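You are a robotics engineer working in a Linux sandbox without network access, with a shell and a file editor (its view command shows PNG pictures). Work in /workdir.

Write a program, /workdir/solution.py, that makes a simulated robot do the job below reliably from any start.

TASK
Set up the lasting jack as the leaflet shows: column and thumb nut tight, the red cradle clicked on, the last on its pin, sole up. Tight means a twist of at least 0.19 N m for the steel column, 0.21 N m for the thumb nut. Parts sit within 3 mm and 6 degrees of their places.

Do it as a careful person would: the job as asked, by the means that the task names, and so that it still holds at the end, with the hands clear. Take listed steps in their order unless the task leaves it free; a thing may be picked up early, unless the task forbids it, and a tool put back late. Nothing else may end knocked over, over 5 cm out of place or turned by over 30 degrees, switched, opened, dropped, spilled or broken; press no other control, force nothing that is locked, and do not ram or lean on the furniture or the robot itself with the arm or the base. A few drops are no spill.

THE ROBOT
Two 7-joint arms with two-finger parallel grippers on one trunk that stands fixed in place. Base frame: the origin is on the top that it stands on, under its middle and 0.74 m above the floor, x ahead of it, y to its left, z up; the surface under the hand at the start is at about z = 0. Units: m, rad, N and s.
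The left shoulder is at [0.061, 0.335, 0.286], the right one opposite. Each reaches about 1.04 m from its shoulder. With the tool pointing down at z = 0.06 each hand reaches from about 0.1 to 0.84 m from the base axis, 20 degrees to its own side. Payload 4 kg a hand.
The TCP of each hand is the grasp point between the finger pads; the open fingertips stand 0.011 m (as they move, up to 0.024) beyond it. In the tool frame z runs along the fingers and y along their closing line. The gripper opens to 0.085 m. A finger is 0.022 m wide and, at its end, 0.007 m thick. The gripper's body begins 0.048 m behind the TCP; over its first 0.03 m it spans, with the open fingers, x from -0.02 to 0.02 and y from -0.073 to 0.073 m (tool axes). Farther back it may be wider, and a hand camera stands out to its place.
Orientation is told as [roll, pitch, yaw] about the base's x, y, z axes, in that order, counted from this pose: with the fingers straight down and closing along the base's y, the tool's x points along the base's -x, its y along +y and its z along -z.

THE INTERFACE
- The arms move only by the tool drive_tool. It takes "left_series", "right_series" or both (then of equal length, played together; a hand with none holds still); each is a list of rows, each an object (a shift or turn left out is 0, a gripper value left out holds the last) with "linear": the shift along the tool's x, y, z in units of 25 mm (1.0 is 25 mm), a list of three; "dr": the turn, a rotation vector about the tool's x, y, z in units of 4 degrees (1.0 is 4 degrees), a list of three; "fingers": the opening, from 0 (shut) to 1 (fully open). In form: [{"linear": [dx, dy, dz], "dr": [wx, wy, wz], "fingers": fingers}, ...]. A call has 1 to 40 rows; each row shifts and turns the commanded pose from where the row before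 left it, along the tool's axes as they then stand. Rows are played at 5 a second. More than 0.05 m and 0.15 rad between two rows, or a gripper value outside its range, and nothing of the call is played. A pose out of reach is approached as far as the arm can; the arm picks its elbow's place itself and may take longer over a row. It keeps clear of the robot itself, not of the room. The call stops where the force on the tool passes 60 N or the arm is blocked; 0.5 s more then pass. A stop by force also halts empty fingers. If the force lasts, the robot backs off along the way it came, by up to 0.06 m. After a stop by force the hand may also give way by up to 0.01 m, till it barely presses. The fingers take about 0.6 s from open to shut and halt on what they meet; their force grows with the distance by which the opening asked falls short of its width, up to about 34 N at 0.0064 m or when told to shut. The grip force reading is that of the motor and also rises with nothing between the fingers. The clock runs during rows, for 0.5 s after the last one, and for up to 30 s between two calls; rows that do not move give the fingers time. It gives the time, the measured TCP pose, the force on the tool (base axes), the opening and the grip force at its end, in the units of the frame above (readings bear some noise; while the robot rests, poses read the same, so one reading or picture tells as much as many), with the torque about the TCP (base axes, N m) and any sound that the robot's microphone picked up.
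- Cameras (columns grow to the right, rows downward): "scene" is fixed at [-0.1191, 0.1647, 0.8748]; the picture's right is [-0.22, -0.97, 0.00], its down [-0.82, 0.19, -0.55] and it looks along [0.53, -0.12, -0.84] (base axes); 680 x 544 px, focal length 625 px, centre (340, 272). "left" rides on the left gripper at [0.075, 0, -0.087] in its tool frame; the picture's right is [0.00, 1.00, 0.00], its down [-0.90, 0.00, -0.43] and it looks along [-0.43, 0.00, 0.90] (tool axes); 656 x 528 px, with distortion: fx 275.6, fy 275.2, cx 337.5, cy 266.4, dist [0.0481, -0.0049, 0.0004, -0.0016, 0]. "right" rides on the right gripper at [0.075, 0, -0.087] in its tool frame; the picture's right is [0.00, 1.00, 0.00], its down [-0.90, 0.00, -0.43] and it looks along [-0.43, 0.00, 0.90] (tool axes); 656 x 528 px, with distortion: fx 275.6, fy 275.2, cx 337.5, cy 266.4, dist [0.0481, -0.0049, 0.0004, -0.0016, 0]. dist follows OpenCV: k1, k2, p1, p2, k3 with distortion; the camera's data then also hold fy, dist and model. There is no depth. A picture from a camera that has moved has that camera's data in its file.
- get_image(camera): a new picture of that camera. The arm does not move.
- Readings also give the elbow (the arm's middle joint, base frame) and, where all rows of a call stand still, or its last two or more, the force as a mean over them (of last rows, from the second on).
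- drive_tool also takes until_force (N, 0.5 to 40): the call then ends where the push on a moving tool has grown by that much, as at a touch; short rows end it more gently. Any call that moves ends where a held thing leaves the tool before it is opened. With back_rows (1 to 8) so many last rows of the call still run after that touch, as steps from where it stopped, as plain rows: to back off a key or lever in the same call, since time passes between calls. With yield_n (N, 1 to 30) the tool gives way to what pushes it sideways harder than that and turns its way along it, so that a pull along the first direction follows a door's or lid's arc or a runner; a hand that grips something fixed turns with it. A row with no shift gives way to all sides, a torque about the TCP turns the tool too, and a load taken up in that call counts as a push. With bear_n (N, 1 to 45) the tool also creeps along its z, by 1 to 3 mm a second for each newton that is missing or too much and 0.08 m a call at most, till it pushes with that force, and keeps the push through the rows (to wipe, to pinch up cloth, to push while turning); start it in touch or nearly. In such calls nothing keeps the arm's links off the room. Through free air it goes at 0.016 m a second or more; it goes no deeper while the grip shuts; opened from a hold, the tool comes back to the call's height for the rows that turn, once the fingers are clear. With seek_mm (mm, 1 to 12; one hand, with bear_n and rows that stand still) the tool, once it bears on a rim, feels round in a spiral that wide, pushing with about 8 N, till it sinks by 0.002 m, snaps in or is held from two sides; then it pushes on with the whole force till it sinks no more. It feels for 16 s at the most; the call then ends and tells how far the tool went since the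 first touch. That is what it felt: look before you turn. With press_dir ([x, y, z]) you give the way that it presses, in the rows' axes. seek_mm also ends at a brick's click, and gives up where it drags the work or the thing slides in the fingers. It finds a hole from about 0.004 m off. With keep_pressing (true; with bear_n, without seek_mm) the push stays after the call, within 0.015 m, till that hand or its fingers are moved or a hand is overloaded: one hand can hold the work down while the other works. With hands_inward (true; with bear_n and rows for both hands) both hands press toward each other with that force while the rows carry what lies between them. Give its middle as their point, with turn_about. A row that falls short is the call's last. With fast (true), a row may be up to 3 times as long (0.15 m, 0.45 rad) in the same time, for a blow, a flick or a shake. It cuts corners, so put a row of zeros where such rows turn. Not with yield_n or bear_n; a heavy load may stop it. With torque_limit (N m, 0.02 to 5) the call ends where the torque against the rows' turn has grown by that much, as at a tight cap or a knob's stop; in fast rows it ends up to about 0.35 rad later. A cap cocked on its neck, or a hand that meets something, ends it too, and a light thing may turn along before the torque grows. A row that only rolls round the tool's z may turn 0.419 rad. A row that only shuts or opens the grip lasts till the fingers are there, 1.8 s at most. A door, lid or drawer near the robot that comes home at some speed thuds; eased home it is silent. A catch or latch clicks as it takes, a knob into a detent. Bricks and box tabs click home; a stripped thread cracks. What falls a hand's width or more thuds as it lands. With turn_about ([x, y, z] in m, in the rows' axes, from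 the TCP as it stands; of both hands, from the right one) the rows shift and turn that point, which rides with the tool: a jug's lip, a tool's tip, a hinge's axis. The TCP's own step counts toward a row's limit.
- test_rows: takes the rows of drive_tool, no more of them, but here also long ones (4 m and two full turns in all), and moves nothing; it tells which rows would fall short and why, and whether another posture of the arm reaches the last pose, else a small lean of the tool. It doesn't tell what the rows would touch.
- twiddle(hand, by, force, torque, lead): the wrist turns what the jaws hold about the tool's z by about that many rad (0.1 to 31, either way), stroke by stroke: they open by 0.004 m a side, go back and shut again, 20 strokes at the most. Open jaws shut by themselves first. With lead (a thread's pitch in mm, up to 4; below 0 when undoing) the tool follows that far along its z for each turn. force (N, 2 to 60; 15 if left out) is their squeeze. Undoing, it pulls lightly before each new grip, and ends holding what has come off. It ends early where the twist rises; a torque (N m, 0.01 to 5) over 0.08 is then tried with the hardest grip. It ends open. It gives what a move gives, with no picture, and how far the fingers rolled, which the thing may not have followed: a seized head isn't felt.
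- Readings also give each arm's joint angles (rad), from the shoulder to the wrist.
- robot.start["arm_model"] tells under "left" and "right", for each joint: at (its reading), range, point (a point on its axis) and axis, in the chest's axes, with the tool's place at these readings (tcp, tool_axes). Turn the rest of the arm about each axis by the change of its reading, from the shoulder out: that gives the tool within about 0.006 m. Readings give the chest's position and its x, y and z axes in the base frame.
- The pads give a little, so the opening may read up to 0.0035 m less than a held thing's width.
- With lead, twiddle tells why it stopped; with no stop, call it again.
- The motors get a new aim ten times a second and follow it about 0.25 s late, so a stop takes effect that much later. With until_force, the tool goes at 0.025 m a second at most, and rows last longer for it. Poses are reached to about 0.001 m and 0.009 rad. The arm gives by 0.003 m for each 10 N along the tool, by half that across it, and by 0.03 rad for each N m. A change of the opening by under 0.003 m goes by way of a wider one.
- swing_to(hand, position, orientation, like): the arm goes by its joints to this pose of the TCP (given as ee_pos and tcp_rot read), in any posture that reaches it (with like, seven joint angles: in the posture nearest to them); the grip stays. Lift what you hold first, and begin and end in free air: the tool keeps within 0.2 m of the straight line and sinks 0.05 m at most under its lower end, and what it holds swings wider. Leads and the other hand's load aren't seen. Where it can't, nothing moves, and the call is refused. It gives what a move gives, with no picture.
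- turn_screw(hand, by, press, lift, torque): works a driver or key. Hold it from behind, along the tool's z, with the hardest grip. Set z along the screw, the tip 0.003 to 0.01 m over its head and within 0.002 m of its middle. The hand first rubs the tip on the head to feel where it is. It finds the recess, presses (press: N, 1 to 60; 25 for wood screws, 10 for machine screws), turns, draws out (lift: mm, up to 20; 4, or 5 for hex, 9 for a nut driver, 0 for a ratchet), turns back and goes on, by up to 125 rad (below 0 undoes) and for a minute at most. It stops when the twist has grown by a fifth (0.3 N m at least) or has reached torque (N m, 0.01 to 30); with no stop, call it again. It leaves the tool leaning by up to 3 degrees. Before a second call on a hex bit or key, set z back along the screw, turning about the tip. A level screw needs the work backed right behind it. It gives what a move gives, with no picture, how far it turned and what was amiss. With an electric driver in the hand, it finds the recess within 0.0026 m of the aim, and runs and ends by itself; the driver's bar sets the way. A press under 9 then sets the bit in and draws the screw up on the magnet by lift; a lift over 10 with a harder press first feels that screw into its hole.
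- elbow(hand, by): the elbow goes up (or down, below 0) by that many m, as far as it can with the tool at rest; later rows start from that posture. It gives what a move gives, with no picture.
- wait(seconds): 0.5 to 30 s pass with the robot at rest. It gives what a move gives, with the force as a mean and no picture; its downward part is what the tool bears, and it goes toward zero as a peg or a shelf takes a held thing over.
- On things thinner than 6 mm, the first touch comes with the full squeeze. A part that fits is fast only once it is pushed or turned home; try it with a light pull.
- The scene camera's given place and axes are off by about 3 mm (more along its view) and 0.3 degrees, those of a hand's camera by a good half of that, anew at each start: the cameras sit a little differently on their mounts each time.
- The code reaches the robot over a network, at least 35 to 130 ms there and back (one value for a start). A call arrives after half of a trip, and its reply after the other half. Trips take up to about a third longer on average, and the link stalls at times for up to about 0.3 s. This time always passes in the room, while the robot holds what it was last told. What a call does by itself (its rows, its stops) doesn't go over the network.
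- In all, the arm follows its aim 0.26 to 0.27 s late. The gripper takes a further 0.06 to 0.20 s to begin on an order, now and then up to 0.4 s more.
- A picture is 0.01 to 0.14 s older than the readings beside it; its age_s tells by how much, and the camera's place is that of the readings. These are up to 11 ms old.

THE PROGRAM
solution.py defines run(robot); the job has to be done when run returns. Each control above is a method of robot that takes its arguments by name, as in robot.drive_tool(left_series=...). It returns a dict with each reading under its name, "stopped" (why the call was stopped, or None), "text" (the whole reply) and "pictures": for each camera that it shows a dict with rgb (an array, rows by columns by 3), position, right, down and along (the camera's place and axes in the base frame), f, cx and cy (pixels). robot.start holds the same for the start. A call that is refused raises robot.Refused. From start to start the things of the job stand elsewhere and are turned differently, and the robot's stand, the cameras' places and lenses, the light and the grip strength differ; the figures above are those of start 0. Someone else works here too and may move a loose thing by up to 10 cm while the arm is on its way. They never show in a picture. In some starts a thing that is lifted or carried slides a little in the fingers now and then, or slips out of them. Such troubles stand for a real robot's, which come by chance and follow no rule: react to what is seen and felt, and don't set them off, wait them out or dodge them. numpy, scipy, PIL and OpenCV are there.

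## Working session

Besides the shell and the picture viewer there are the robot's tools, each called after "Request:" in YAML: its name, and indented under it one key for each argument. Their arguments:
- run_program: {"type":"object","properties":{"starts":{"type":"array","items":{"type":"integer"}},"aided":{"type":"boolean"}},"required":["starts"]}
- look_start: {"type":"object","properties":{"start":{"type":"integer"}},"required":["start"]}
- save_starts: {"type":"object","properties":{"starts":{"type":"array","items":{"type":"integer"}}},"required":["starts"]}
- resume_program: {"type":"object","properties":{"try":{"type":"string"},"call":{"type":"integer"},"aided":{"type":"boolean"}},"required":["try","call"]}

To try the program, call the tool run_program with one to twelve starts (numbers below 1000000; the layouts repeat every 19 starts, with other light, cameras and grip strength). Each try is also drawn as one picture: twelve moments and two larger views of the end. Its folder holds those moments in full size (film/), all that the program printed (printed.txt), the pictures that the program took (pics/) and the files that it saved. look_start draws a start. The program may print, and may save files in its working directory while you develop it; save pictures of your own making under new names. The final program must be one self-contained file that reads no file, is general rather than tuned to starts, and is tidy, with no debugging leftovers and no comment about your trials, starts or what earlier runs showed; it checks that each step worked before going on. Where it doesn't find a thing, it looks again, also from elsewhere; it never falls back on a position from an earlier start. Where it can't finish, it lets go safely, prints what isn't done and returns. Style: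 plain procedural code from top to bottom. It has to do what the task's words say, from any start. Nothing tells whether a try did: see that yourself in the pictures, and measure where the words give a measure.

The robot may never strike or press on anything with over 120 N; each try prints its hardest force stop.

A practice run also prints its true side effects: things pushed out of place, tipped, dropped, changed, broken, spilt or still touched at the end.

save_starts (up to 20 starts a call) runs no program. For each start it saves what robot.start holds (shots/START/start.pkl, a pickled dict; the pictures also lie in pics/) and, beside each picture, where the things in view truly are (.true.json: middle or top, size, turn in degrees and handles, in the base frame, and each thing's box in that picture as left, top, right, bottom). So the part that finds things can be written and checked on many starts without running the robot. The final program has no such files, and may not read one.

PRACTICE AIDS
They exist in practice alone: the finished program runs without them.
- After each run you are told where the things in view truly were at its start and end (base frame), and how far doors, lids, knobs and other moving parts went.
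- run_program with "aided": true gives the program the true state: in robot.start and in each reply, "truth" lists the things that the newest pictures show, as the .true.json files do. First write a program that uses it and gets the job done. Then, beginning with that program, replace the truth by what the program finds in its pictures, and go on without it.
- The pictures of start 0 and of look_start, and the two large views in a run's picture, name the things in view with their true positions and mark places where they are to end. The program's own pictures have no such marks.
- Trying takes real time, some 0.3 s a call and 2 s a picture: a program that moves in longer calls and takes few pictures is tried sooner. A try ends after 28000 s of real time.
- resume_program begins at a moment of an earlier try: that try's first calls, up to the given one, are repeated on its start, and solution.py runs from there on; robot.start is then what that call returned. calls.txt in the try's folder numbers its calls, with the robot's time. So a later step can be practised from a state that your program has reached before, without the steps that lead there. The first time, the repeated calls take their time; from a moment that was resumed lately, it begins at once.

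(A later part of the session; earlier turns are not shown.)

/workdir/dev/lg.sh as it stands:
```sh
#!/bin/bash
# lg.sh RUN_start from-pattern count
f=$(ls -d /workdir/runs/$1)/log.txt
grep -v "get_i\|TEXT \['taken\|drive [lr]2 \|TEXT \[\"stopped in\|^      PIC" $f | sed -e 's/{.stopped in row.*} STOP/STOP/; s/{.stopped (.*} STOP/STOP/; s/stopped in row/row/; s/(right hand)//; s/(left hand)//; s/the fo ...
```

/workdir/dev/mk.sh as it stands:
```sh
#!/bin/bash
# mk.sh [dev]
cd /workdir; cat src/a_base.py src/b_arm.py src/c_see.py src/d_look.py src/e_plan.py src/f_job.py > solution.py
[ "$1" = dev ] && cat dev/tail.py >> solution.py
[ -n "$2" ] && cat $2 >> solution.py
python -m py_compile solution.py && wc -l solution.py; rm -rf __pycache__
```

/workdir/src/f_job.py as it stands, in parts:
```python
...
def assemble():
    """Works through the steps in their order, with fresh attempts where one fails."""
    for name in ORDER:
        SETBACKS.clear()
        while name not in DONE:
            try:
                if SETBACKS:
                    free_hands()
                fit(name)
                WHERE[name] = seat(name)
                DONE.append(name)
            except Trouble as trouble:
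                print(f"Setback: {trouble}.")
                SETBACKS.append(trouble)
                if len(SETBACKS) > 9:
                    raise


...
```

```bash
cd /workdir; dev/lg.sh 024_start7 "=== pin" 400 165 | grep -v "on_its_way\|< find\|swing.*w8[45]" | head -100
```

```text
> fit =========== pin 
> search pin 
  fit pin 0.77 moved [0.0 -0.0 -0.0] 0.1  | err [-0.2 -0.1 -0.3] true tilt 71 yaw 82.0
  fit pin 0.77 moved [-0.1 0.1 -0.2] 0.9  | err [-0.3 0.0 -0.5] true tilt 71 yaw 82.0
< search pin[675.6 -89.8 5.4] tilt 71.4 yaw 59.6 | err [-0.2 -0.1 -0.3] true tilt 71 yaw 82.0 cpu 5.7
NUDGE {'hand': 'right','q': array([ 0.373, 1.098,-0.001, 0.637, 0.   , 1.407, 1.197]),'nudge': [array([[ 0.   , 1.   , 0.   , 0.697],
       [ 1.   ,-0.   , 0.   ,-0.079],
       [ 0.   , 0.   ,-1.   , 0.027],
       [ 0.   , 0.   , 0.   , 1.   ]]),array([[ 0.   , 1.   , 0.   , 0.627],
       [ 1.   ,-0.   , 0.   ,-0.079],
       [ 0.   , 0.   ,-1.   , 0.027],
       [ 0.   , 0.   , 0.   , 1.   ]]),array([[ 0.   , 1.   , 0.   , 0.632],
       [ 1.   ,-0.   , 0.   ,-0.079],
       [ 0.   , 0.   ,-1.   , 0.117],
       [ 0.   , 0.   , 0.   , 1.   ]])]}
   #7 397.6 drive r3 p[648.6 -169.0 203.2] r[-22.8 12.5 -152.7] F[0.0,0.2,-0.4] T[-0.03,-0.01,-0.02] w0.0 g22   
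   #8 400.3 swing r p[697.4 -78.8 116.6] r[0.1 -0.2 -89.9] F[0.9,-0.2,-0.4] T[0.0,0.01,0.0] w0.0 g22   
   #9 405.1 drive r8 p[696.4 -79.4 26.5] r[0.1 -0.1 -90.0] F[-0.5,0.2,-0.8] T[0.01,-0.01,0.0] w0.0 g22 {'until_force': 6}  
   #10 409.2 drive r7 p[628.2 -79.2 26.5] r[-0.1 0.4 -90.0] F[0.2,0.0,1.6] T[-0.02,0.0,0.01] w0.0 g21 {'until_force': 6}  
   #11 411.4 drive r8 p[633.7 -79.2 117.1] r[-0.4 -0.2 -90.0] F[-0.6,0.4,0.5] T[-0.04,-0.01,0.01] w0.0 g21   
< lose pin cpu 0.0
> search pin 
   #12 413.5 drive r3 p[633.7 -79.2 117.0] r[-0.4 -0.2 -90.0] F[-0.1,0.0,-0.3] T[0.0,-0.01,0.01] w84.9 g0   
  fit pin 0.68 moved [0.0 0.0 -0.0] 0.0  | err [0.5 -0.3 0.4] true tilt 90 yaw -36.0
  fit pin 0.68 moved [-0.1 -0.3 -2.1] 0.9  | err [0.3 -0.5 -1.8] true tilt 90 yaw -36.0
< search pin[605.4 -76.4 12.4] tilt 90.0 yaw -35.7 | err [0.5 -0.3 0.4] true tilt 90 yaw -36.0 cpu 4.5
< plan_for pin pin ['rest','useful'] left w25 tilt 29 q [ 0.326  1.246  0.     0.456 -0.477  1.595 -1.249] cpu 5.8
> pick_up left pin [605.4 -76.4 12.4] tilt 90.0 yaw -35.7 
  fit pin 0.68 moved [-0.1 0.0 -0.0] 0.3  | err [0.5 -0.3 0.4] true tilt 90 yaw -36.0
   #26 446.0 drive l3 p[646.1 -19.4 107.7] r[0.1 -28.7 -125.6] F[-0.1,-0.2,0.6] T[0.03,-0.02,0.02] w32.1 g0   
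   #27 449.5 drive l6 p[630.8 -40.8 59.4] r[0.1 -28.7 -126.1] F[0.3,0.5,-0.4] T[0.04,0.0,-0.01] w32.1 g0 {'until_force': 6}  
   #28 452.1 drive l5 p[621.3 -53.9 29.0] r[-0.4 -28.4 -125.9] F[0.9,-0.3,0.6] T[0.0,0.01,0.0] w32.1 g0 {'until_force': 6}  
   #29 453.8 drive l3 p[621.4 -54.0 29.0] r[-0.4 -28.4 -125.9] F[0.7,0.4,-0.1] T[-0.01,0.0,-0.01] w24.6 g30   
< close_on pin w 24.6 [605.2 -76.3 12.4] tilt 90.0 yaw -36.0 | err [0.5 -0.3 0.4] true tilt 90 yaw -36.0 cpu 0.0
   #30 456.7 drive l6 p[621.5 -54.7 67.5] r[-0.4 -28.4 -125.9] F[0.7,0.7,0.2] T[-0.05,-0.03,0.0] w24.6 g30 {'until_force': 14}  
< pick_up pin missing [] cpu 0.7
> put_down left 
   #31 461.9 swing l p[622.7 -54.6 188.3] r[-0.2 -28.2 -125.8] F[0.8,-0.3,-1.1] T[0.03,0.0,-0.02] w24.6 g30   
   #32 468.7 swing l p[555.7 143.9 161.3] r[41.7 -5.8 139.8] F[-0.2,0.9,-0.9] T[0.03,0.01,0.0] w24.6 g30   
   #33 475.4 swing l p[410.2 252.9 187.3] r[0.0 61.7 52.5] F[-0.3,0.5,-1.1] T[-0.01,-0.02,-0.01] w24.6 g30   
   #34 476.8 swing l p[410.4 253.4 67.3] r[-0.1 61.8 52.5] F[-0.4,0.3,0.2] T[-0.03,-0.01,-0.03] w0.0 g24   
!! travel TROUBLE the pin slipped out of the fingers
!! put_down TROUBLE the pin slipped out of the fingers
!! fit TROUBLE the pin slipped out of the fingers
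> free_hands  
   #35 478.5 drive l3 p[410.3 253.4 67.3] r[-0.1 61.7 52.5] F[0.2,-0.4,0.0] T[0.01,-0.01,0.01] w30.1 g0   
   #36 481.2 drive l10 p[409.1 252.7 201.0] r[-0.1 61.7 52.5] F[0.0,0.0,-1.3] T[0.03,0.01,0.04] w30.1 g0   
< free_hands  cpu 0.1
> fit =========== pin 
> search pin 
   #37 483.1 drive l3 p[409.1 252.7 200.9] r[-0.1 61.7 52.5] F[0.3,0.9,0.1] T[0.02,0.0,-0.03] w85.3 g0   
  fit pin 0.72 moved [-0.0 -0.0 0.0] 0.0  | err [0.0 0.6 -0.3] true tilt 71 yaw -155.0
  fit pin 0.72 moved [-0.0 -0.0 -0.1] 0.6  | err [0.0 0.6 -0.4] true tilt 71 yaw -155.0
< search pin[429.5 247.4 5.4] tilt 71.4 yaw -130.8 | err [0.0 0.6 -0.3] true tilt 71 yaw -155.0 cpu 7.0
< plan_for pin pin ['rest','useful'] left w9 tilt 0 q [ 0.29   0.469  0.001  1.921 -0.     0.752  0.796] cpu 4.4
> pick_up left pin [429.5 247.4 5.4] tilt 71.4 yaw -130.8 
  fit pin 0.70 moved [0.1 0.2 -0.0] 0.2  | err [0.1 0.8 -0.3] true tilt 71 yaw -155.0
   #50 512.5 drive l3 p[447.9 213.2 122.0] r[-0.1 -0.1 117.7] F[-0.6,0.2,0.1] T[0.01,0.02,-0.01] w23.4 g0   
   #51 516.0 drive l6 p[447.0 212.0 67.2] r[-0.1 -0.1 117.7] F[0.3,-0.4,0.6] T[0.03,-0.02,-0.03] w23.4 g0 {'until_force': 6}  
   #52 517.4 drive l4 p[448.1 213.9 66.7] r[0.0 0.4 117.7] F[-0.2,0.6,0.9] T[0.0,-0.02,-0.01] w23.4 g0 {'until_force': 6}  
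   #53 520.1 drive l5 p[447.3 213.0 31.8] r[-0.1 -0.1 117.7] F[0.8,0.4,0.0] T[0.01,-0.03,-0.01] w23.4 g0 {'until_force': 6}  
   #54 521.7 drive l3 p[447.3 213.0 31.9] r[-0.1 -0.1 117.7] F[-1.1,-0.4,0.4] T[-0.05,0.02,-0.01] w9.2 g30   
< close_on pin w 9.2 [429.6 247.6 5.4] tilt 71.4 yaw -130.9 | err [2.1 -2.2 -0.3] true tilt 71 yaw -156.0 cpu 0.0
   #55 524.6 drive l5 p[447.4 212.7 71.0] r[-0.1 -0.1 117.7] F[-1.1,-0.4,-0.9] T[-0.01,-0.02,0.02] w9.2 g30 {'until_force': 14}  
< pick_up pin missing [] cpu 0.4
> put_down left 
   #56 529.6 swing l p[447.8 212.6 111.7] r[-0.1 -0.1 117.7] F[-0.2,-0.3,-1.0] T[-0.02,-0.02,-0.04] w9.2 g30   
   #57 532.8 swing l p[423.5 233.4 90.2] r[0.1 10.0 109.2] F[0.4,-0.7,0.0] T[-0.01,0.0,0.01] w0.0 g24  STOP stopped : the held thing left the tool; the commanded pos
      TEXT ['stopped : the held thing left the tool; the commanded pose is now the measured one']
!! travel TROUBLE the pin slipped out of the fingers
!! put_down TROUBLE the pin slipped out of the fingers
!! fit TROUBLE the pin slipped out of the fingers
> free_hands  
   #58 534.5 drive l3 p[423.6 233.2 90.2] r[0.1 10.0 109.1] F[-0.6,1.4,1.2] T[0.03,0.0,-0.01] w29.9 g0   
   #59 536.9 drive l9 p[424.5 233.6 199.7] r[0.1 10.0 109.1] F[-0.8,0.6,-0.4] T[0.01,0.02,0.01] w29.9 g0   
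< free_hands  cpu 0.0
> fit =========== pin 
> search pin 
   #60 538.6 drive l3 p[424.5 233.6 199.5] r[0.1 10.0 109.1] F[-0.2,-0.1,0.6] T[0.03,0.02,0.01] w85.2 g0   
  fit pin 0.63 moved [0.0 -0.0 -0.0] 0.0  | err [0.5 0.8 -0.0] true tilt 0 yaw -167.0
  fit pin 0.63 moved [-0.3 -0.1 -0.4] 0.9  | err [0.2 0.7 -0.4] true tilt 0 yaw -167.0
< search pin[426.5 246.8 -0.0] tilt 0.0 yaw -0.0 | err [0.5 0.8 -0.0] true tilt 0 yaw -167.0 cpu 6.2
< plan_for pin pin [] left w9 tilt 0 q [ 0.221  0.375  0.002  1.985 -0.001  0.781  0.043] cpu 3.1
> pick_up left pin [426.5 246.8 -0.0] tilt 0.0 yaw -0.0 
  fit pin 0.54 moved [-0.3 -0.2 -0.0] 0.0  | err [0.2 0.5 -0.0] true tilt 0 yaw -167.0
   #70 561.1 drive l3 p[426.4 246.7 144.5] r[0.1 0.0 165.1] F[-0.1,0.2,-0.8] T[-0.01,0.02,0.03] w23.6 g0   
   #71 564.5 drive l6 p[426.3 246.6 89.2] r[0.1 0.0 165.1] F[-0.9,0.5,0.0] T[0.0,0.01,0.0] w23.6 g0 {'until_force': 6}  
   #72 567.2 drive l5 p[426.4 247.7 53.9] r[0.1 0.0 165.1] F[0.9,-0.3,-0.3] T[0.0,0.02,-0.03] w23.6 g0 {'until_force': 6}  
   #73 568.7 drive l4 p[426.6 246.5 55.1] r[-0.3 -0.2 164.6] F[-0.2,0.3,0.1] T[-0.01,-0.02,-0.01] w23.6 g0 {'until_force': 6}  
   #74 570.1 drive l4 p[426.1 246.2 54.8] r[0.1 0.0 165.1] F[0.3,0.0,0.8] T[0.01,0.01,0.0] w23.6 g0 {'until_force': 6}  
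   #75 571.8 drive l3 p[426.1 246.3 54.8] r[0.1 0.0 165.1] F[0.9,-0.1,-0.3] T[0.05,-0.02,0.01] w9.1 g30   
< close_on pin w 9.1 [426.2 246.5 -0.0] tilt 0.0 yaw -0.0 | err [0.2 0.5 -0.0] true tilt 0 yaw -167.0 cpu 0.0
   #76 574.9 drive l5 p[425.2 245.4 94.9] r[0.1 0.0 165.1] F[0.0,0.3,-0.3] T[-0.03,0.0,0.01] w9.1 g30 {'until_force': 14}  
< pick_up pin missing [] cpu 0.4
   #77 579.0 swing l p[524.8 60.1 185.2] r[-0.2 0.2 90.0] F[0.2,0.0,-0.7] T[0.02,0.02,0.0] w9.1 g29   
> insert left [525.3 60.0 71.0] tilt 0.0 yaw -75.1 
> check_grasp left pin {'doubt': False}
  fit pin 0.55 moved [0.1 0.5 0.1] 0.3  | err [-0.1 0.5 -0.3] true tilt 0 yaw 118.0
< check_grasp part moved in tool axes [0.0 0.0 0.0] [0.0 0.0 0.0] | err [-0.1 0.0 -0.4] true tilt 0 yaw 118.0 -> [525.0 59.9 130.6] tilt 0.4 yaw -75.0 cpu 0.3
   #80 583.1 drive l5 p[525.5 59.6 150.1] r[0.4 -0.2 90.0] F[0.5,0.6,-0.3] T[-0.03,0.0,-0.02] w9.1 g30 {'until_force': 6}  
```

```bash
cd /workdir; sed -i 's/if len(SETBACKS) > 9:/if len(SETBACKS) > 15:/' src/f_job.py; dev/mk.sh dev; timeout 500 python dev/fake.py 7 16 2>&1 | tail -12
```

```text
2079 solution.py
7 col:R0/33 s2.1 pin:R0/9 sli:R0/18 spa:L0/26 nut:R0/32 s1.6 cra:R0/22 las:L0/55 las:R90/54 <The jack is set up.> | sim 349 cpu 33
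16 col:R0/33 s2.1 pin:R0/9 sli:R0/18 spa:R0/26 nut:R0/32 s1.6 cra:L0/22 las:R0/55 las:L90/54 <The jack is set up.> | sim 343 cpu 28
```

Request:
run_program:
  starts: [16,26,19,20,21,22,24,25,37,33,31,35]
  aided: true

```text
start 16: the program ran to its end; ended at 1006 s after 461 calls; force stops 0; side effects: none; picture: runs/025_start16/film.png
truly, at the start (base frame, m): brass pin middle [0.352, 0.26, 0.026], turned 29.0 degrees; toe slide middle [0.344, -0.12, 0.057], turned 5.0 degrees; black spacer middle [0.466, 0.026, 0.005], turned -38.0 degrees; green last middle [0.25, 0.368, 0.033], turned -12.0 degrees; steel column middle [0.372, 0.154, 0.038], turned -46.0 degrees; thumb nut middle [0.409, 0.093, 0.009], turned -100.0 degrees; toe cradle middle [0.305, -0.216, 0.011], turned 161.0 degrees; leaflet middle [0.629, 0.211, 0.133], turned -88.0 degrees; pin holder middle [0.38, 0.33, 0.008], turned -85.0 degrees
truly, at the end (base frame, m): brass pin middle [0.29, 0.175, 0.097], turned 29.0 degrees; toe slide middle [0.29, 0.044, 0.073], turned -90.0 degrees; black spacer middle [0.29, 0.011, 0.03], turned 11.0 degrees; green last middle [0.29, 0.133, 0.132], turned 0.0 degrees; steel column middle [0.29, 0.175, 0.054], turned -45.0 degrees; thumb nut middle [0.29, 0.012, 0.044], turned -38.0 degrees; toe cradle middle [0.29, 0.079, 0.131], turned -90.0 degrees
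Setback: the slide slipped out of the fingers.
Setback: the spacer slipped out of the fingers.
Setback: the fingers closed to 0 mm, which is not the cradle.
The jack is set up.

start 26: the program ran to its end; ended at 1172 s after 515 calls; force stops 0; side effects: none; picture: runs/025_start26/film.png
truly, at the start (base frame, m): brass pin middle [0.728, -0.17, 0.026], turned 163.0 degrees; toe slide middle [0.223, 0.012, 0.057], turned 5.0 degrees; black spacer middle [0.199, -0.093, 0.005], turned 57.0 degrees; green last middle [0.608, 0.185, 0.033], turned -84.0 degrees; steel column middle [0.432, 0.195, 0.038], turned -85.0 degrees; thumb nut middle [0.166, 0.198, 0.009], turned 177.0 degrees; toe cradle middle [0.427, -0.116, 0.011], turned -51.0 degrees; leaflet middle [0.471, -0.275, 0.133], turned 175.0 degrees
truly, at the end (base frame, m): brass pin middle [0.7, 0.025, 0.014], turned 92.0 degrees; toe slide middle [0.394, 0.06, 0.073], turned -180.0 degrees; black spacer middle [0.363, 0.06, 0.03], turned 88.0 degrees; green last middle [0.483, 0.058, 0.128], turned -91.0 degrees; steel column middle [0.525, 0.06, 0.054], turned -99.0 degrees; thumb nut middle [0.362, 0.06, 0.044], turned 124.0 degrees; toe cradle middle [0.429, 0.06, 0.131], turned 1.0 degrees
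Setback: the last did not go onto its place.
The jack is set up.

start 19: the program ran to its end; ended at 2042 s after 817 calls; force stops 0; side effects: none; picture: runs/025_start19/film.png
truly, at the start (base frame, m): brass pin middle [0.626, 0.162, 0.026], turned -67.0 degrees; toe slide middle [0.116, 0.174, 0.057], turned -100.0 degrees; black spacer middle [0.183, 0.194, 0.005], turned -64.0 degrees; green last middle [0.545, 0.282, 0.033], turned -95.0 degrees; steel column middle [0.538, -0.014, 0.038], turned 78.0 degrees; thumb nut middle [0.118, -0.022, 0.009], turned 37.0 degrees; toe cradle middle [0.322, 0.214, 0.011], turned 18.0 degrees; leaflet middle [0.413, -0.276, 0.133], turned -170.0 degrees
truly, at the end (base frame, m): brass pin middle [0.525, 0.06, 0.097], turned -82.0 degrees; toe slide middle [0.394, 0.06, 0.073], turned 180.0 degrees; black spacer middle [0.362, 0.059, 0.031], turned 40.0 degrees; green last middle [0.545, 0.282, 0.033], turned -95.0 degrees; steel column middle [0.525, 0.06, 0.054], turned 79.0 degrees; thumb nut middle [0.362, 0.059, 0.044], turned 29.0 degrees; toe cradle middle [0.322, 0.214, 0.011], turned 18.0 degrees
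Setback: the nut slipped out of the fingers.
Setback: no hand can take the nut as it lies.
Setback: no hand can take the nut as it lies.
Setback: no hand can take the nut as it lies.
Setback: no hand can take the nut as it lies.
Setback: no hand can take the nut as it lies.
Setback: no hand can take the nut as it lies.
Setback: no hand can take the nut as it lies.
Setback: no hand can take the nut as it lies.
Setback: no hand can take the nut as it lies.
Setback: no hand can take the nut as it lies.
Setback: the nut slipped out of the fingers.
Setback: the nut is not fast yet.
Setback: the nut is not fast yet.
Setback: the nut is not fast yet.
Setback: the nut is not fast yet.
Giving up: the nut is not fast yet.
Not done: nut, cradle, last.

start 20: the program ran to its end; ended at 932 s after 434 calls; force stops 0; side effects: none; picture: runs/025_start20/film.png
truly, at the start (base frame, m): brass pin middle [0.301, 0.191, 0.026], turned -93.0 degrees; toe slide middle [0.391, -0.225, 0.057], turned 69.0 degrees; black spacer middle [0.198, -0.083, 0.005], turned 63.0 degrees; green last middle [0.158, 0.096, 0.033], turned 138.0 degrees; steel column middle [0.15, 0.294, 0.038], turned 25.0 degrees; thumb nut middle [0.409, -0.021, 0.009], turned -84.0 degrees; toe cradle middle [0.251, -0.186, 0.011], turned 144.0 degrees; pin holder middle [0.38, 0.23, 0.008], turned -85.0 degrees; leaflet middle [0.619, -0.025, 0.133], turned -94.0 degrees
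truly, at the end (base frame, m): brass pin middle [0.29, 0.075, 0.097], turned -94.0 degrees; toe slide middle [0.29, -0.056, 0.073], turned -90.0 degrees; black spacer middle [0.289, -0.088, 0.03], turned 18.0 degrees; green last middle [0.291, 0.033, 0.132], turned 0.0 degrees; steel column middle [0.29, 0.075, 0.054], turned 70.0 degrees; thumb nut middle [0.29, -0.088, 0.044], turned -107.0 degrees; toe cradle middle [0.29, -0.021, 0.131], turned 90.0 degrees
The jack is set up.

start 21: the program ran to its end; ended at 401 s after 185 calls; force stops 0; side effects: jack slide is still touched; picture: runs/025_start21/film.png
truly, at the start (base frame, m): brass pin middle [0.334, 0.075, 0.026], turned -16.0 degrees; toe slide middle [0.343, -0.265, 0.057], turned 62.0 degrees; black spacer middle [0.339, -0.088, 0.005], turned 170.0 degrees; green last middle [0.161, 0.256, 0.033], turned -178.0 degrees; steel column middle [0.307, 0.193, 0.038], turned -177.0 degrees; thumb nut middle [0.023, -0.214, 0.009], turned 28.0 degrees; toe cradle middle [0.118, -0.128, 0.011], turned -110.0 degrees; leaflet middle [0.518, 0.069, 0.133], turned -82.0 degrees; pin holder middle [0.33, 0.28, 0.008], turned -85.0 degrees
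truly, at the end (base frame, m): brass pin middle [0.24, 0.125, 0.097], turned -1.0 degrees; toe slide middle [0.24, -0.008, 0.12], turned -91.0 degrees; black spacer middle [0.339, -0.088, 0.005], turned 170.0 degrees; green last middle [0.161, 0.256, 0.033], turned -178.0 degrees; steel column middle [0.24, 0.125, 0.054], turned -169.0 degrees; thumb nut middle [0.023, -0.214, 0.009], turned 28.0 degrees; toe cradle middle [0.118, -0.128, 0.011], turned -110.0 degrees; leaflet middle [0.518, 0.069, 0.133], turned -82.0 degrees; pin holder middle [0.33, 0.28, 0.008], turned -85.0 degrees
    return _wrapfunc(a, 'reshape', shape, order=order)
    return bound(*args, **kwds)
ValueError: cannot reshape array of size 0 into shape (0,2)

start 22: the program ran to its end; ended at 866 s after 402 calls; force stops 0; side effects: jack last is still touched; picture: runs/025_start22/film.png
truly, at the start (base frame, m): brass pin middle [0.376, 0.313, 0.026], turned 63.0 degrees; toe slide middle [0.22, -0.21, 0.057], turned -23.0 degrees; black spacer middle [0.426, -0.335, 0.005], turned -105.0 degrees; green last middle [0.252, 0.272, 0.033], turned 157.0 degrees; steel column middle [0.378, 0.059, 0.038], turned -141.0 degrees; thumb nut middle [0.373, -0.062, 0.009], turned 156.0 degrees; toe cradle middle [0.373, -0.145, 0.011], turned 171.0 degrees; leaflet middle [0.586, 0.032, 0.133], turned -89.0 degrees; pin holder middle [0.38, 0.23, 0.008], turned -85.0 degrees
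truly, at the end (base frame, m): brass pin middle [0.29, 0.075, 0.097], turned 18.0 degrees; toe slide middle [0.29, -0.057, 0.073], turned -90.0 degrees; black spacer middle [0.29, -0.087, 0.03], turned -60.0 degrees; green last middle [0.447, -0.33, 0.685], turned 92.0 degrees; steel column middle [0.29, 0.075, 0.054], turned -123.0 degrees; thumb nut middle [0.29, -0.088, 0.044], turned 126.0 degrees; toe cradle middle [0.29, -0.022, 0.131], turned -90.0 degrees
Setback: the fingers closed to 0 mm, which is not the nut.
Setback: the fingers met something on their way to the last.
Setback: there is no place to put the last down.
Setback: there is no place to put the last down.
Setback: there is no place to put the last down.
Setback: there is no place to put the last down.
Setback: there is no place to put the last down.
Setback: there is no place to put the last down.
Setback: there is no place to put the last down.
Setback: there is no place to put the last down.
Setback: there is no place to put the last down.
Setback: there is no place to put the last down.
Setback: there is no place to put the last down.
Setback: there is no place to put the last down.
Setback: there is no place to put the last down.
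Setback: there is no place to put the last down.
Setback: there is no place to put the last down.
Giving up: there is no place to put the last down.
While withdrawing: there is no place to put the last down.
While withdrawing: there is no place to put the last down.
Not done: last.

start 24: the program ran to its end; ended at 314 s after 156 calls; force stops 0; side effects: jack column is still touched; picture: runs/025_start24/film.png
truly, at the start (base frame, m): brass pin middle [0.177, 0.21, 0.026], turned 99.0 degrees; toe slide middle [0.194, -0.056, 0.057], turned -176.0 degrees; black spacer middle [0.383, -0.18, 0.005], turned 99.0 degrees; green last middle [0.178, 0.326, 0.033], turned 0.0 degrees; steel column middle [0.355, 0.04, 0.038], turned -77.0 degrees; thumb nut middle [0.25, -0.239, 0.009], turned 52.0 degrees; toe cradle middle [0.306, -0.149, 0.011], turned -152.0 degrees; leaflet middle [0.548, -0.039, 0.133], turned -90.0 degrees; pin holder middle [0.33, 0.33, 0.008], turned -85.0 degrees
truly, at the end (base frame, m): brass pin middle [0.177, 0.21, 0.026], turned 99.0 degrees; toe slide middle [0.194, -0.056, 0.057], turned -176.0 degrees; black spacer middle [0.383, -0.18, 0.005], turned 99.0 degrees; green last middle [0.178, 0.326, 0.033], turned 0.0 degrees; steel column middle [0.097, -0.15, 0.072], turned -147.0 degrees; thumb nut middle [0.25, -0.239, 0.009], turned 52.0 degrees; toe cradle middle [0.306, -0.149, 0.011], turned -152.0 degrees
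Setback: the column slipped out of the fingers.
Setback: swing_to was refused: it found no way there; nothing moved.
Setback: swing_to was refused: it found no way there; nothing moved.
Setback: swing_to was refused: it found no way there; nothing moved.
Setback: swing_to was refused: it found no way there; nothing moved.
Setback: swing_to was refused: it found no way there; nothing moved.
Setback: swing_to was refused: it found no way there; nothing moved.
Setback: swing_to was refused: it found no way there; nothing moved.
Setback: swing_to was refused: it found no way there; nothing moved.
Setback: swing_to was refused: it found no way there; nothing moved.
Setback: swing_to was refused: it found no way there; nothing moved.
Setback: swing_to was refused: it found no way there; nothing moved.
Setback: swing_to was refused: it found no way there; nothing moved.
Setback: swing_to was refused: it found no way there; nothing moved.
Setback: swing_to was refused: it found no way there; nothing moved.
Setback: swing_to was refused: it found no way there; nothing moved.
Giving up: swing_to was refused: it found no way there; nothing moved.
While withdrawing: swing_to was refused: it found no way there; nothing moved.
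While withdrawing: swing_to was refused: it found no way there; nothing moved.
While withdrawing: swing_to was refused: it found no way there; nothing moved.
Not done: column, pin, slide, spacer, nut, cradle, last.

start 25: the program ran to its end; ended at 807 s after 371 calls; force stops 0; side effects: none; picture: runs/025_start25/film.png
truly, at the start (base frame, m): brass pin middle [0.231, 0.12, 0.026], turned 23.0 degrees; toe slide middle [0.36, 0.006, 0.057], turned 78.0 degrees; black spacer middle [0.114, -0.188, 0.005], turned -74.0 degrees; green last middle [0.392, 0.505, 0.033], turned -144.0 degrees; steel column middle [0.375, 0.196, 0.038], turned 147.0 degrees; thumb nut middle [0.2, 0.026, 0.009], turned 148.0 degrees; toe cradle middle [0.294, -0.129, 0.011], turned 109.0 degrees; leaflet middle [0.579, 0.174, 0.133], turned -85.0 degrees; pin holder middle [0.38, 0.33, 0.008], turned -85.0 degrees
truly, at the end (base frame, m): brass pin middle [0.29, 0.175, 0.097], turned 22.0 degrees; toe slide middle [0.29, 0.044, 0.073], turned -90.0 degrees; black spacer middle [0.29, 0.012, 0.03], turned -74.0 degrees; green last middle [0.29, 0.133, 0.132], turned -1.0 degrees; steel column middle [0.29, 0.175, 0.054], turned 147.0 degrees; thumb nut middle [0.29, 0.012, 0.044], turned 112.0 degrees; toe cradle middle [0.29, 0.079, 0.131], turned 90.0 degrees
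The jack is set up.

start 37: the program ran to its end; ended at 874 s after 420 calls; force stops 0; side effects: none; picture: runs/025_start37/film.png
truly, at the start (base frame, m): brass pin middle [0.299, -0.094, 0.026], turned 35.0 degrees; toe slide middle [0.662, -0.186, 0.057], turned -89.0 degrees; black spacer middle [0.602, 0.077, 0.005], turned 111.0 degrees; green last middle [0.189, -0.171, 0.033], turned 154.0 degrees; steel column middle [0.513, 0.088, 0.038], turned 132.0 degrees; thumb nut middle [0.44, -0.152, 0.009], turned -124.0 degrees; toe cradle middle [0.869, -0.057, 0.011], turned -23.0 degrees; leaflet middle [0.553, 0.268, 0.133], turned -2.0 degrees; pin holder middle [0.22, 0.03, 0.008], turned 5.0 degrees
truly, at the end (base frame, m): brass pin middle [0.375, -0.06, 0.097], turned 35.0 degrees; toe slide middle [0.506, -0.06, 0.073], turned 0.0 degrees; black spacer middle [0.538, -0.06, 0.03], turned 66.0 degrees; green last middle [0.417, -0.06, 0.132], turned 89.0 degrees; steel column middle [0.375, -0.06, 0.054], turned 178.0 degrees; thumb nut middle [0.538, -0.06, 0.044], turned -43.0 degrees; toe cradle middle [0.471, -0.06, 0.131], turned -180.0 degrees
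The jack is set up.

start 33: the program ran to its end; ended at 862 s after 421 calls; force stops 0; side effects: none; picture: runs/025_start33/film.png
truly, at the start (base frame, m): brass pin middle [0.233, 0.047, 0.026], turned 12.0 degrees; toe slide middle [0.252, -0.47, 0.057], turned -83.0 degrees; black spacer middle [0.309, -0.057, 0.005], turned -169.0 degrees; green last middle [-0.004, 0.17, 0.033], turned -168.0 degrees; steel column middle [0.211, 0.125, 0.038], turned -60.0 degrees; thumb nut middle [0.199, -0.154, 0.009], turned 140.0 degrees; toe cradle middle [0.082, -0.193, 0.011], turned -160.0 degrees; leaflet middle [0.479, 0.066, 0.133], turned -98.0 degrees; pin holder middle [0.23, 0.23, 0.008], turned -85.0 degrees
truly, at the end (base frame, m): toe slide middle [0.14, -0.056, 0.073], turned -90.0 degrees; black spacer middle [0.14, -0.088, 0.03], turned -169.0 degrees; green last middle [0.139, 0.033, 0.132], turned -2.0 degrees; thumb nut middle [0.14, -0.088, 0.044], turned 143.0 degrees; toe cradle middle [0.14, -0.021, 0.131], turned -90.0 degrees
The jack is set up.

start 31: the program ran to its end; ended at 922 s after 429 calls; force stops 0; side effects: none; picture: runs/025_start31/film.png
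truly, at the start (base frame, m): brass pin middle [0.195, 0.14, 0.026], turned 19.0 degrees; toe slide middle [0.172, 0.015, 0.057], turned -38.0 degrees; black spacer middle [0.394, -0.15, 0.005], turned -119.0 degrees; green last middle [0.224, 0.336, 0.033], turned 127.0 degrees; steel column middle [0.358, 0.186, 0.038], turned 84.0 degrees; thumb nut middle [0.32, -0.143, 0.009], turned 131.0 degrees; toe cradle middle [0.249, -0.092, 0.011], turned 95.0 degrees; pin holder middle [0.38, 0.33, 0.008], turned -85.0 degrees; leaflet middle [0.617, 0.056, 0.133], turned -99.0 degrees
truly, at the end (base frame, m): brass pin middle [0.29, 0.175, 0.097], turned 5.0 degrees; toe slide middle [0.29, 0.042, 0.073], turned -90.0 degrees; black spacer middle [0.289, 0.012, 0.03], turned -134.0 degrees; green last middle [0.29, 0.133, 0.132], turned 0.0 degrees; steel column middle [0.29, 0.175, 0.054], turned 73.0 degrees; thumb nut middle [0.29, 0.012, 0.044], turned -83.0 degrees; toe cradle middle [0.29, 0.077, 0.131], turned 90.0 degrees
Setback: the fingers closed to 0 mm, which is not the nut.
The jack is set up.

start 35: the program ran to its end; ended at 816 s after 400 calls; force stops 0; side effects: none; picture: runs/025_start35/film.png
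truly, at the start (base frame, m): brass pin middle [0.352, 0.26, 0.026], turned 29.0 degrees; toe slide middle [0.344, -0.12, 0.057], turned 5.0 degrees; black spacer middle [0.466, 0.026, 0.005], turned -38.0 degrees; green last middle [0.25, 0.368, 0.033], turned -12.0 degrees; steel column middle [0.372, 0.154, 0.038], turned -46.0 degrees; thumb nut middle [0.409, 0.093, 0.009], turned -100.0 degrees; toe cradle middle [0.305, -0.216, 0.011], turned 161.0 degrees; leaflet middle [0.629, 0.211, 0.133], turned -88.0 degrees; pin holder middle [0.38, 0.33, 0.008], turned -85.0 degrees
truly, at the end (base frame, m): brass pin middle [0.29, 0.175, 0.097], turned 30.0 degrees; toe slide middle [0.29, 0.043, 0.073], turned -90.0 degrees; black spacer middle [0.29, 0.013, 0.03], turned 22.0 degrees; green last middle [0.29, 0.133, 0.132], turned -1.0 degrees; steel column middle [0.29, 0.175, 0.054], turned -45.0 degrees; thumb nut middle [0.29, 0.012, 0.044], turned -33.0 degrees; toe cradle middle [0.29, 0.078, 0.131], turned -89.0 degrees
The jack is set up.
```

```bash
cd /workdir; dev/lg.sh 025_start26 "=== pin" 45 170 | grep -v "swing.*w8[45]"; echo; tail -22 runs/025_start21/log.txt | cut -c1-150 | grep -v "^ *[~^]*$" | head -16
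```

```text
> fit =========== pin 
< plan_for pin pin [] right w9 tilt 0 q [ 0.233  1.095 -0.     0.554  0.     1.492  0.29 ] cpu 2.2
> pick_up right pin [728.4 -169.8 0.0] tilt 0.0 yaw -0.0 
  fit pin 0.57 moved [0.2 0.2 -0.0] 0.0  | err [0.6 0.5 0.0] true tilt 0 yaw 163.0
   #121 303.1 drive r3 p[728.2 -169.9 144.7] r[0.2 -0.2 -150.1] F[-0.8,-0.3,0.4] T[-0.03,0.0,-0.03] w23.5 g0   
   #122 306.5 drive r6 p[727.8 -168.2 89.4] r[-0.1 0.0 -150.0] F[0.4,0.4,0.5] T[0.04,0.03,0.07] w23.5 g0 {'until_force': 6}  
   #123 307.9 drive r4 p[729.2 -170.0 88.9] r[-0.1 0.0 -150.0] F[0.3,0.4,-0.3] T[-0.03,0.03,-0.01] w23.5 g0 {'until_force': 6}  
   #124 310.4 drive r5 p[730.0 -169.5 55.1] r[-0.1 0.0 -150.0] F[1.0,0.0,-0.6] T[-0.02,-0.01,-0.01] w23.5 g0 {'until_force': 6}  
   #125 311.8 drive r4 p[729.0 -169.0 54.5] r[-0.1 0.0 -150.0] F[0.0,0.8,-0.4] T[0.01,0.03,-0.05] w23.5 g0 {'until_force': 6}  
   #126 313.2 drive r4 p[727.9 -169.6 54.2] r[0.4 0.0 -150.0] F[0.2,-1.1,-0.4] T[-0.01,0.01,0.01] w23.5 g0 {'until_force': 6}  
   #127 314.6 drive r4 p[728.7 -170.6 54.4] r[-0.1 0.0 -150.0] F[0.9,-0.2,-0.1] T[0.02,-0.03,0.01] w23.5 g0 {'until_force': 6}  
   #128 316.0 drive r4 p[728.6 -169.2 54.8] r[-0.1 0.0 -150.0] F[0.5,0.4,0.5] T[0.04,0.02,0.01] w23.5 g0 {'until_force': 6}  
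   #129 317.4 drive r3 p[728.6 -169.2 54.8] r[-0.1 0.0 -150.0] F[-0.6,0.4,-1.2] T[-0.02,0.0,0.04] w9.3 g32   
< close_on pin w 9.3 [728.6 -169.5 0.0] tilt 0.0 yaw -0.0 | err [0.6 0.5 0.0] true tilt 0 yaw 162.0 cpu 0.0
   #130 320.3 drive r5 p[729.1 -168.2 93.0] r[-0.1 0.0 -150.0] F[0.3,0.2,-1.3] T[0.01,-0.02,0.06] w9.3 g32 {'until_force': 14}  
< pick_up pin missing [] cpu 0.4
   #131 322.5 swing r p[525.2 60.1 185.5] r[0.1 -0.3 -119.9] F[0.4,0.3,-0.2] T[-0.03,0.02,0.0] w9.3 g32   
> insert right [525.2 60.2 71.0] tilt 0.0 yaw 30.0 
> check_grasp right pin {'doubt': False}
  fit pin 0.63 moved [-0.5 -0.3 0.3] 0.3  | err [-0.4 -0.5 -0.2] true tilt 0 yaw -168.0
< check_grasp part moved in tool axes [0.0 0.0 0.0] [0.0 0.0 0.0] | err [0.1 -0.2 -0.5] true tilt 0 yaw -168.0 -> [525.1 59.7 130.5] tilt 0.3 yaw 30.0 cpu 0.3
   #134 326.4 drive r5 p[525.3 60.2 150.8] r[-0.1 0.3 -120.0] F[-0.1,-0.6,0.4] T[0.01,0.0,0.02] w9.3 g32 {'until_force': 6}  
   #135 327.8 drive r4 p[525.1 60.3 149.4] r[-0.1 0.3 -120.0] F[0.1,0.3,0.0] T[-0.03,0.01,-0.01] w9.3 g32 {'until_force': 6}  
   #136 330.5 drive r12 p[525.2 60.6 126.0] r[0.0 -0.1 -120.0] F[-0.1,-0.1,-0.2] T[0.02,-0.02,-0.02] w9.3 g32 {'until_force': 4} STOP row 10 : FORCE
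< insert off seat [0.2 0.2 2.0] cpu 0.3
   #137 332.1 drive r3 p[525.2 60.6 125.9] r[0.0 -0.1 -120.0] F[0.7,0.2,0.5] T[0.01,0.03,0.02] w23.3 g0   
   #138 334.3 drive r8 p[525.8 61.0 216.5] r[0.0 -0.1 -120.0] F[0.6,-0.9,0.2] T[0.0,-0.04,-0.01] w23.3 g0   
   #139 336.1 drive r3 p[525.7 60.9 216.3] r[0.0 -0.1 -120.0] F[0.1,-0.2,0.1] T[0.01,-0.02,-0.02] w85.2 g0   
< on_its_way pin 0.56 off seat [0.1 -0.1 0.5] | err [0.1 0.3 -0.1] true tilt 0 yaw -168.0 cpu 0.1
< fit pin cpu 3.4
> fit =========== slide 
< plan_for slide slide [] right w18 tilt 0 q [ 1.207  0.268  0.002  1.946 -0.     0.928  0.453] cpu 0.7
> pick_up right slide [223.1 12.5 -0.0] tilt 0.0 yaw 5.0 
  fit slide 0.78 moved [-0.2 0.2 -0.0] 0.1  | err [-0.1 0.7 -0.5] true tilt 0 yaw 5.0
   #146 345.3 drive r3 p[188.7 9.4 194.0] r[-0.1 -0.2 -84.9] F[-0.9,-0.8,0.5] T[0.02,0.02,0.01] w31.5 g0   
   #147 348.8 drive r6 p[187.3 9.6 139.1] r[0.1 0.4 -84.9] F[-0.9,-1.2,-0.1] T[-0.02,0.0,0.01] w31.5 g0 {'until_force': 6}  
   #148 351.4 drive r5 p[187.6 9.5 103.5] r[0.3 -0.2 -84.9] F[-0.3,-0.2,0.4] T[-0.01,0.02,-0.03] w31.5 g0 {'until_force': 6}  
   #149 352.9 drive r3 p[187.4 9.5 103.7] r[0.0 -0.3 -84.8] F[-0.4,0.5,-0.8] T[-0.02,0.01,-0.01] w18.0 g32   
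< close_on slide w 18.0 [222.9 12.7 -0.0] tilt 0.0 yaw 5.1 | err [-0.1 0.7 -0.5] true tilt 0 yaw 5.0 cpu 0.0
   #150 355.8 drive r5 p[187.8 8.1 143.2] r[0.0 -0.2 -84.8] F[0.0,-0.8,-1.5] T[-0.02,0.03,-0.01] w18.0 g31 {'until_force': 14}  
< pick_up slide missing [] cpu 0.4
   #151 360.9 swing r p[301.9 56.5 166.1] r[0.2 -0.1 -177.3] F[-0.7,0.3,-1.3] T[0.04,0.03,-0.03] w18.0 g32   

    best = fitted(T)
  File "solution.py", line 874, in fitted
    return result, agreement(name, result, pictures)
  File "solution.py", line 864, in agreement
    colours = edges if name == "holder" else colour_match(name, picture, inside, beside)
  File "solution.py", line 849, in colour_match
    free = shown(picture, at)
  File "solution.py", line 713, in shown
    return sample(picture["hidden"], at, outside=1) == 0
  File "solution.py", line 705, in sample
    flat = np.reshape(at, (-1, at.shape[-2], 2)).astype(np.float32)
    return _wrapfunc(a, 'reshape', shape, order=order)
    return bound(*args, **kwds)
ValueError: cannot reshape array of size 0 into shape (0,2)
```

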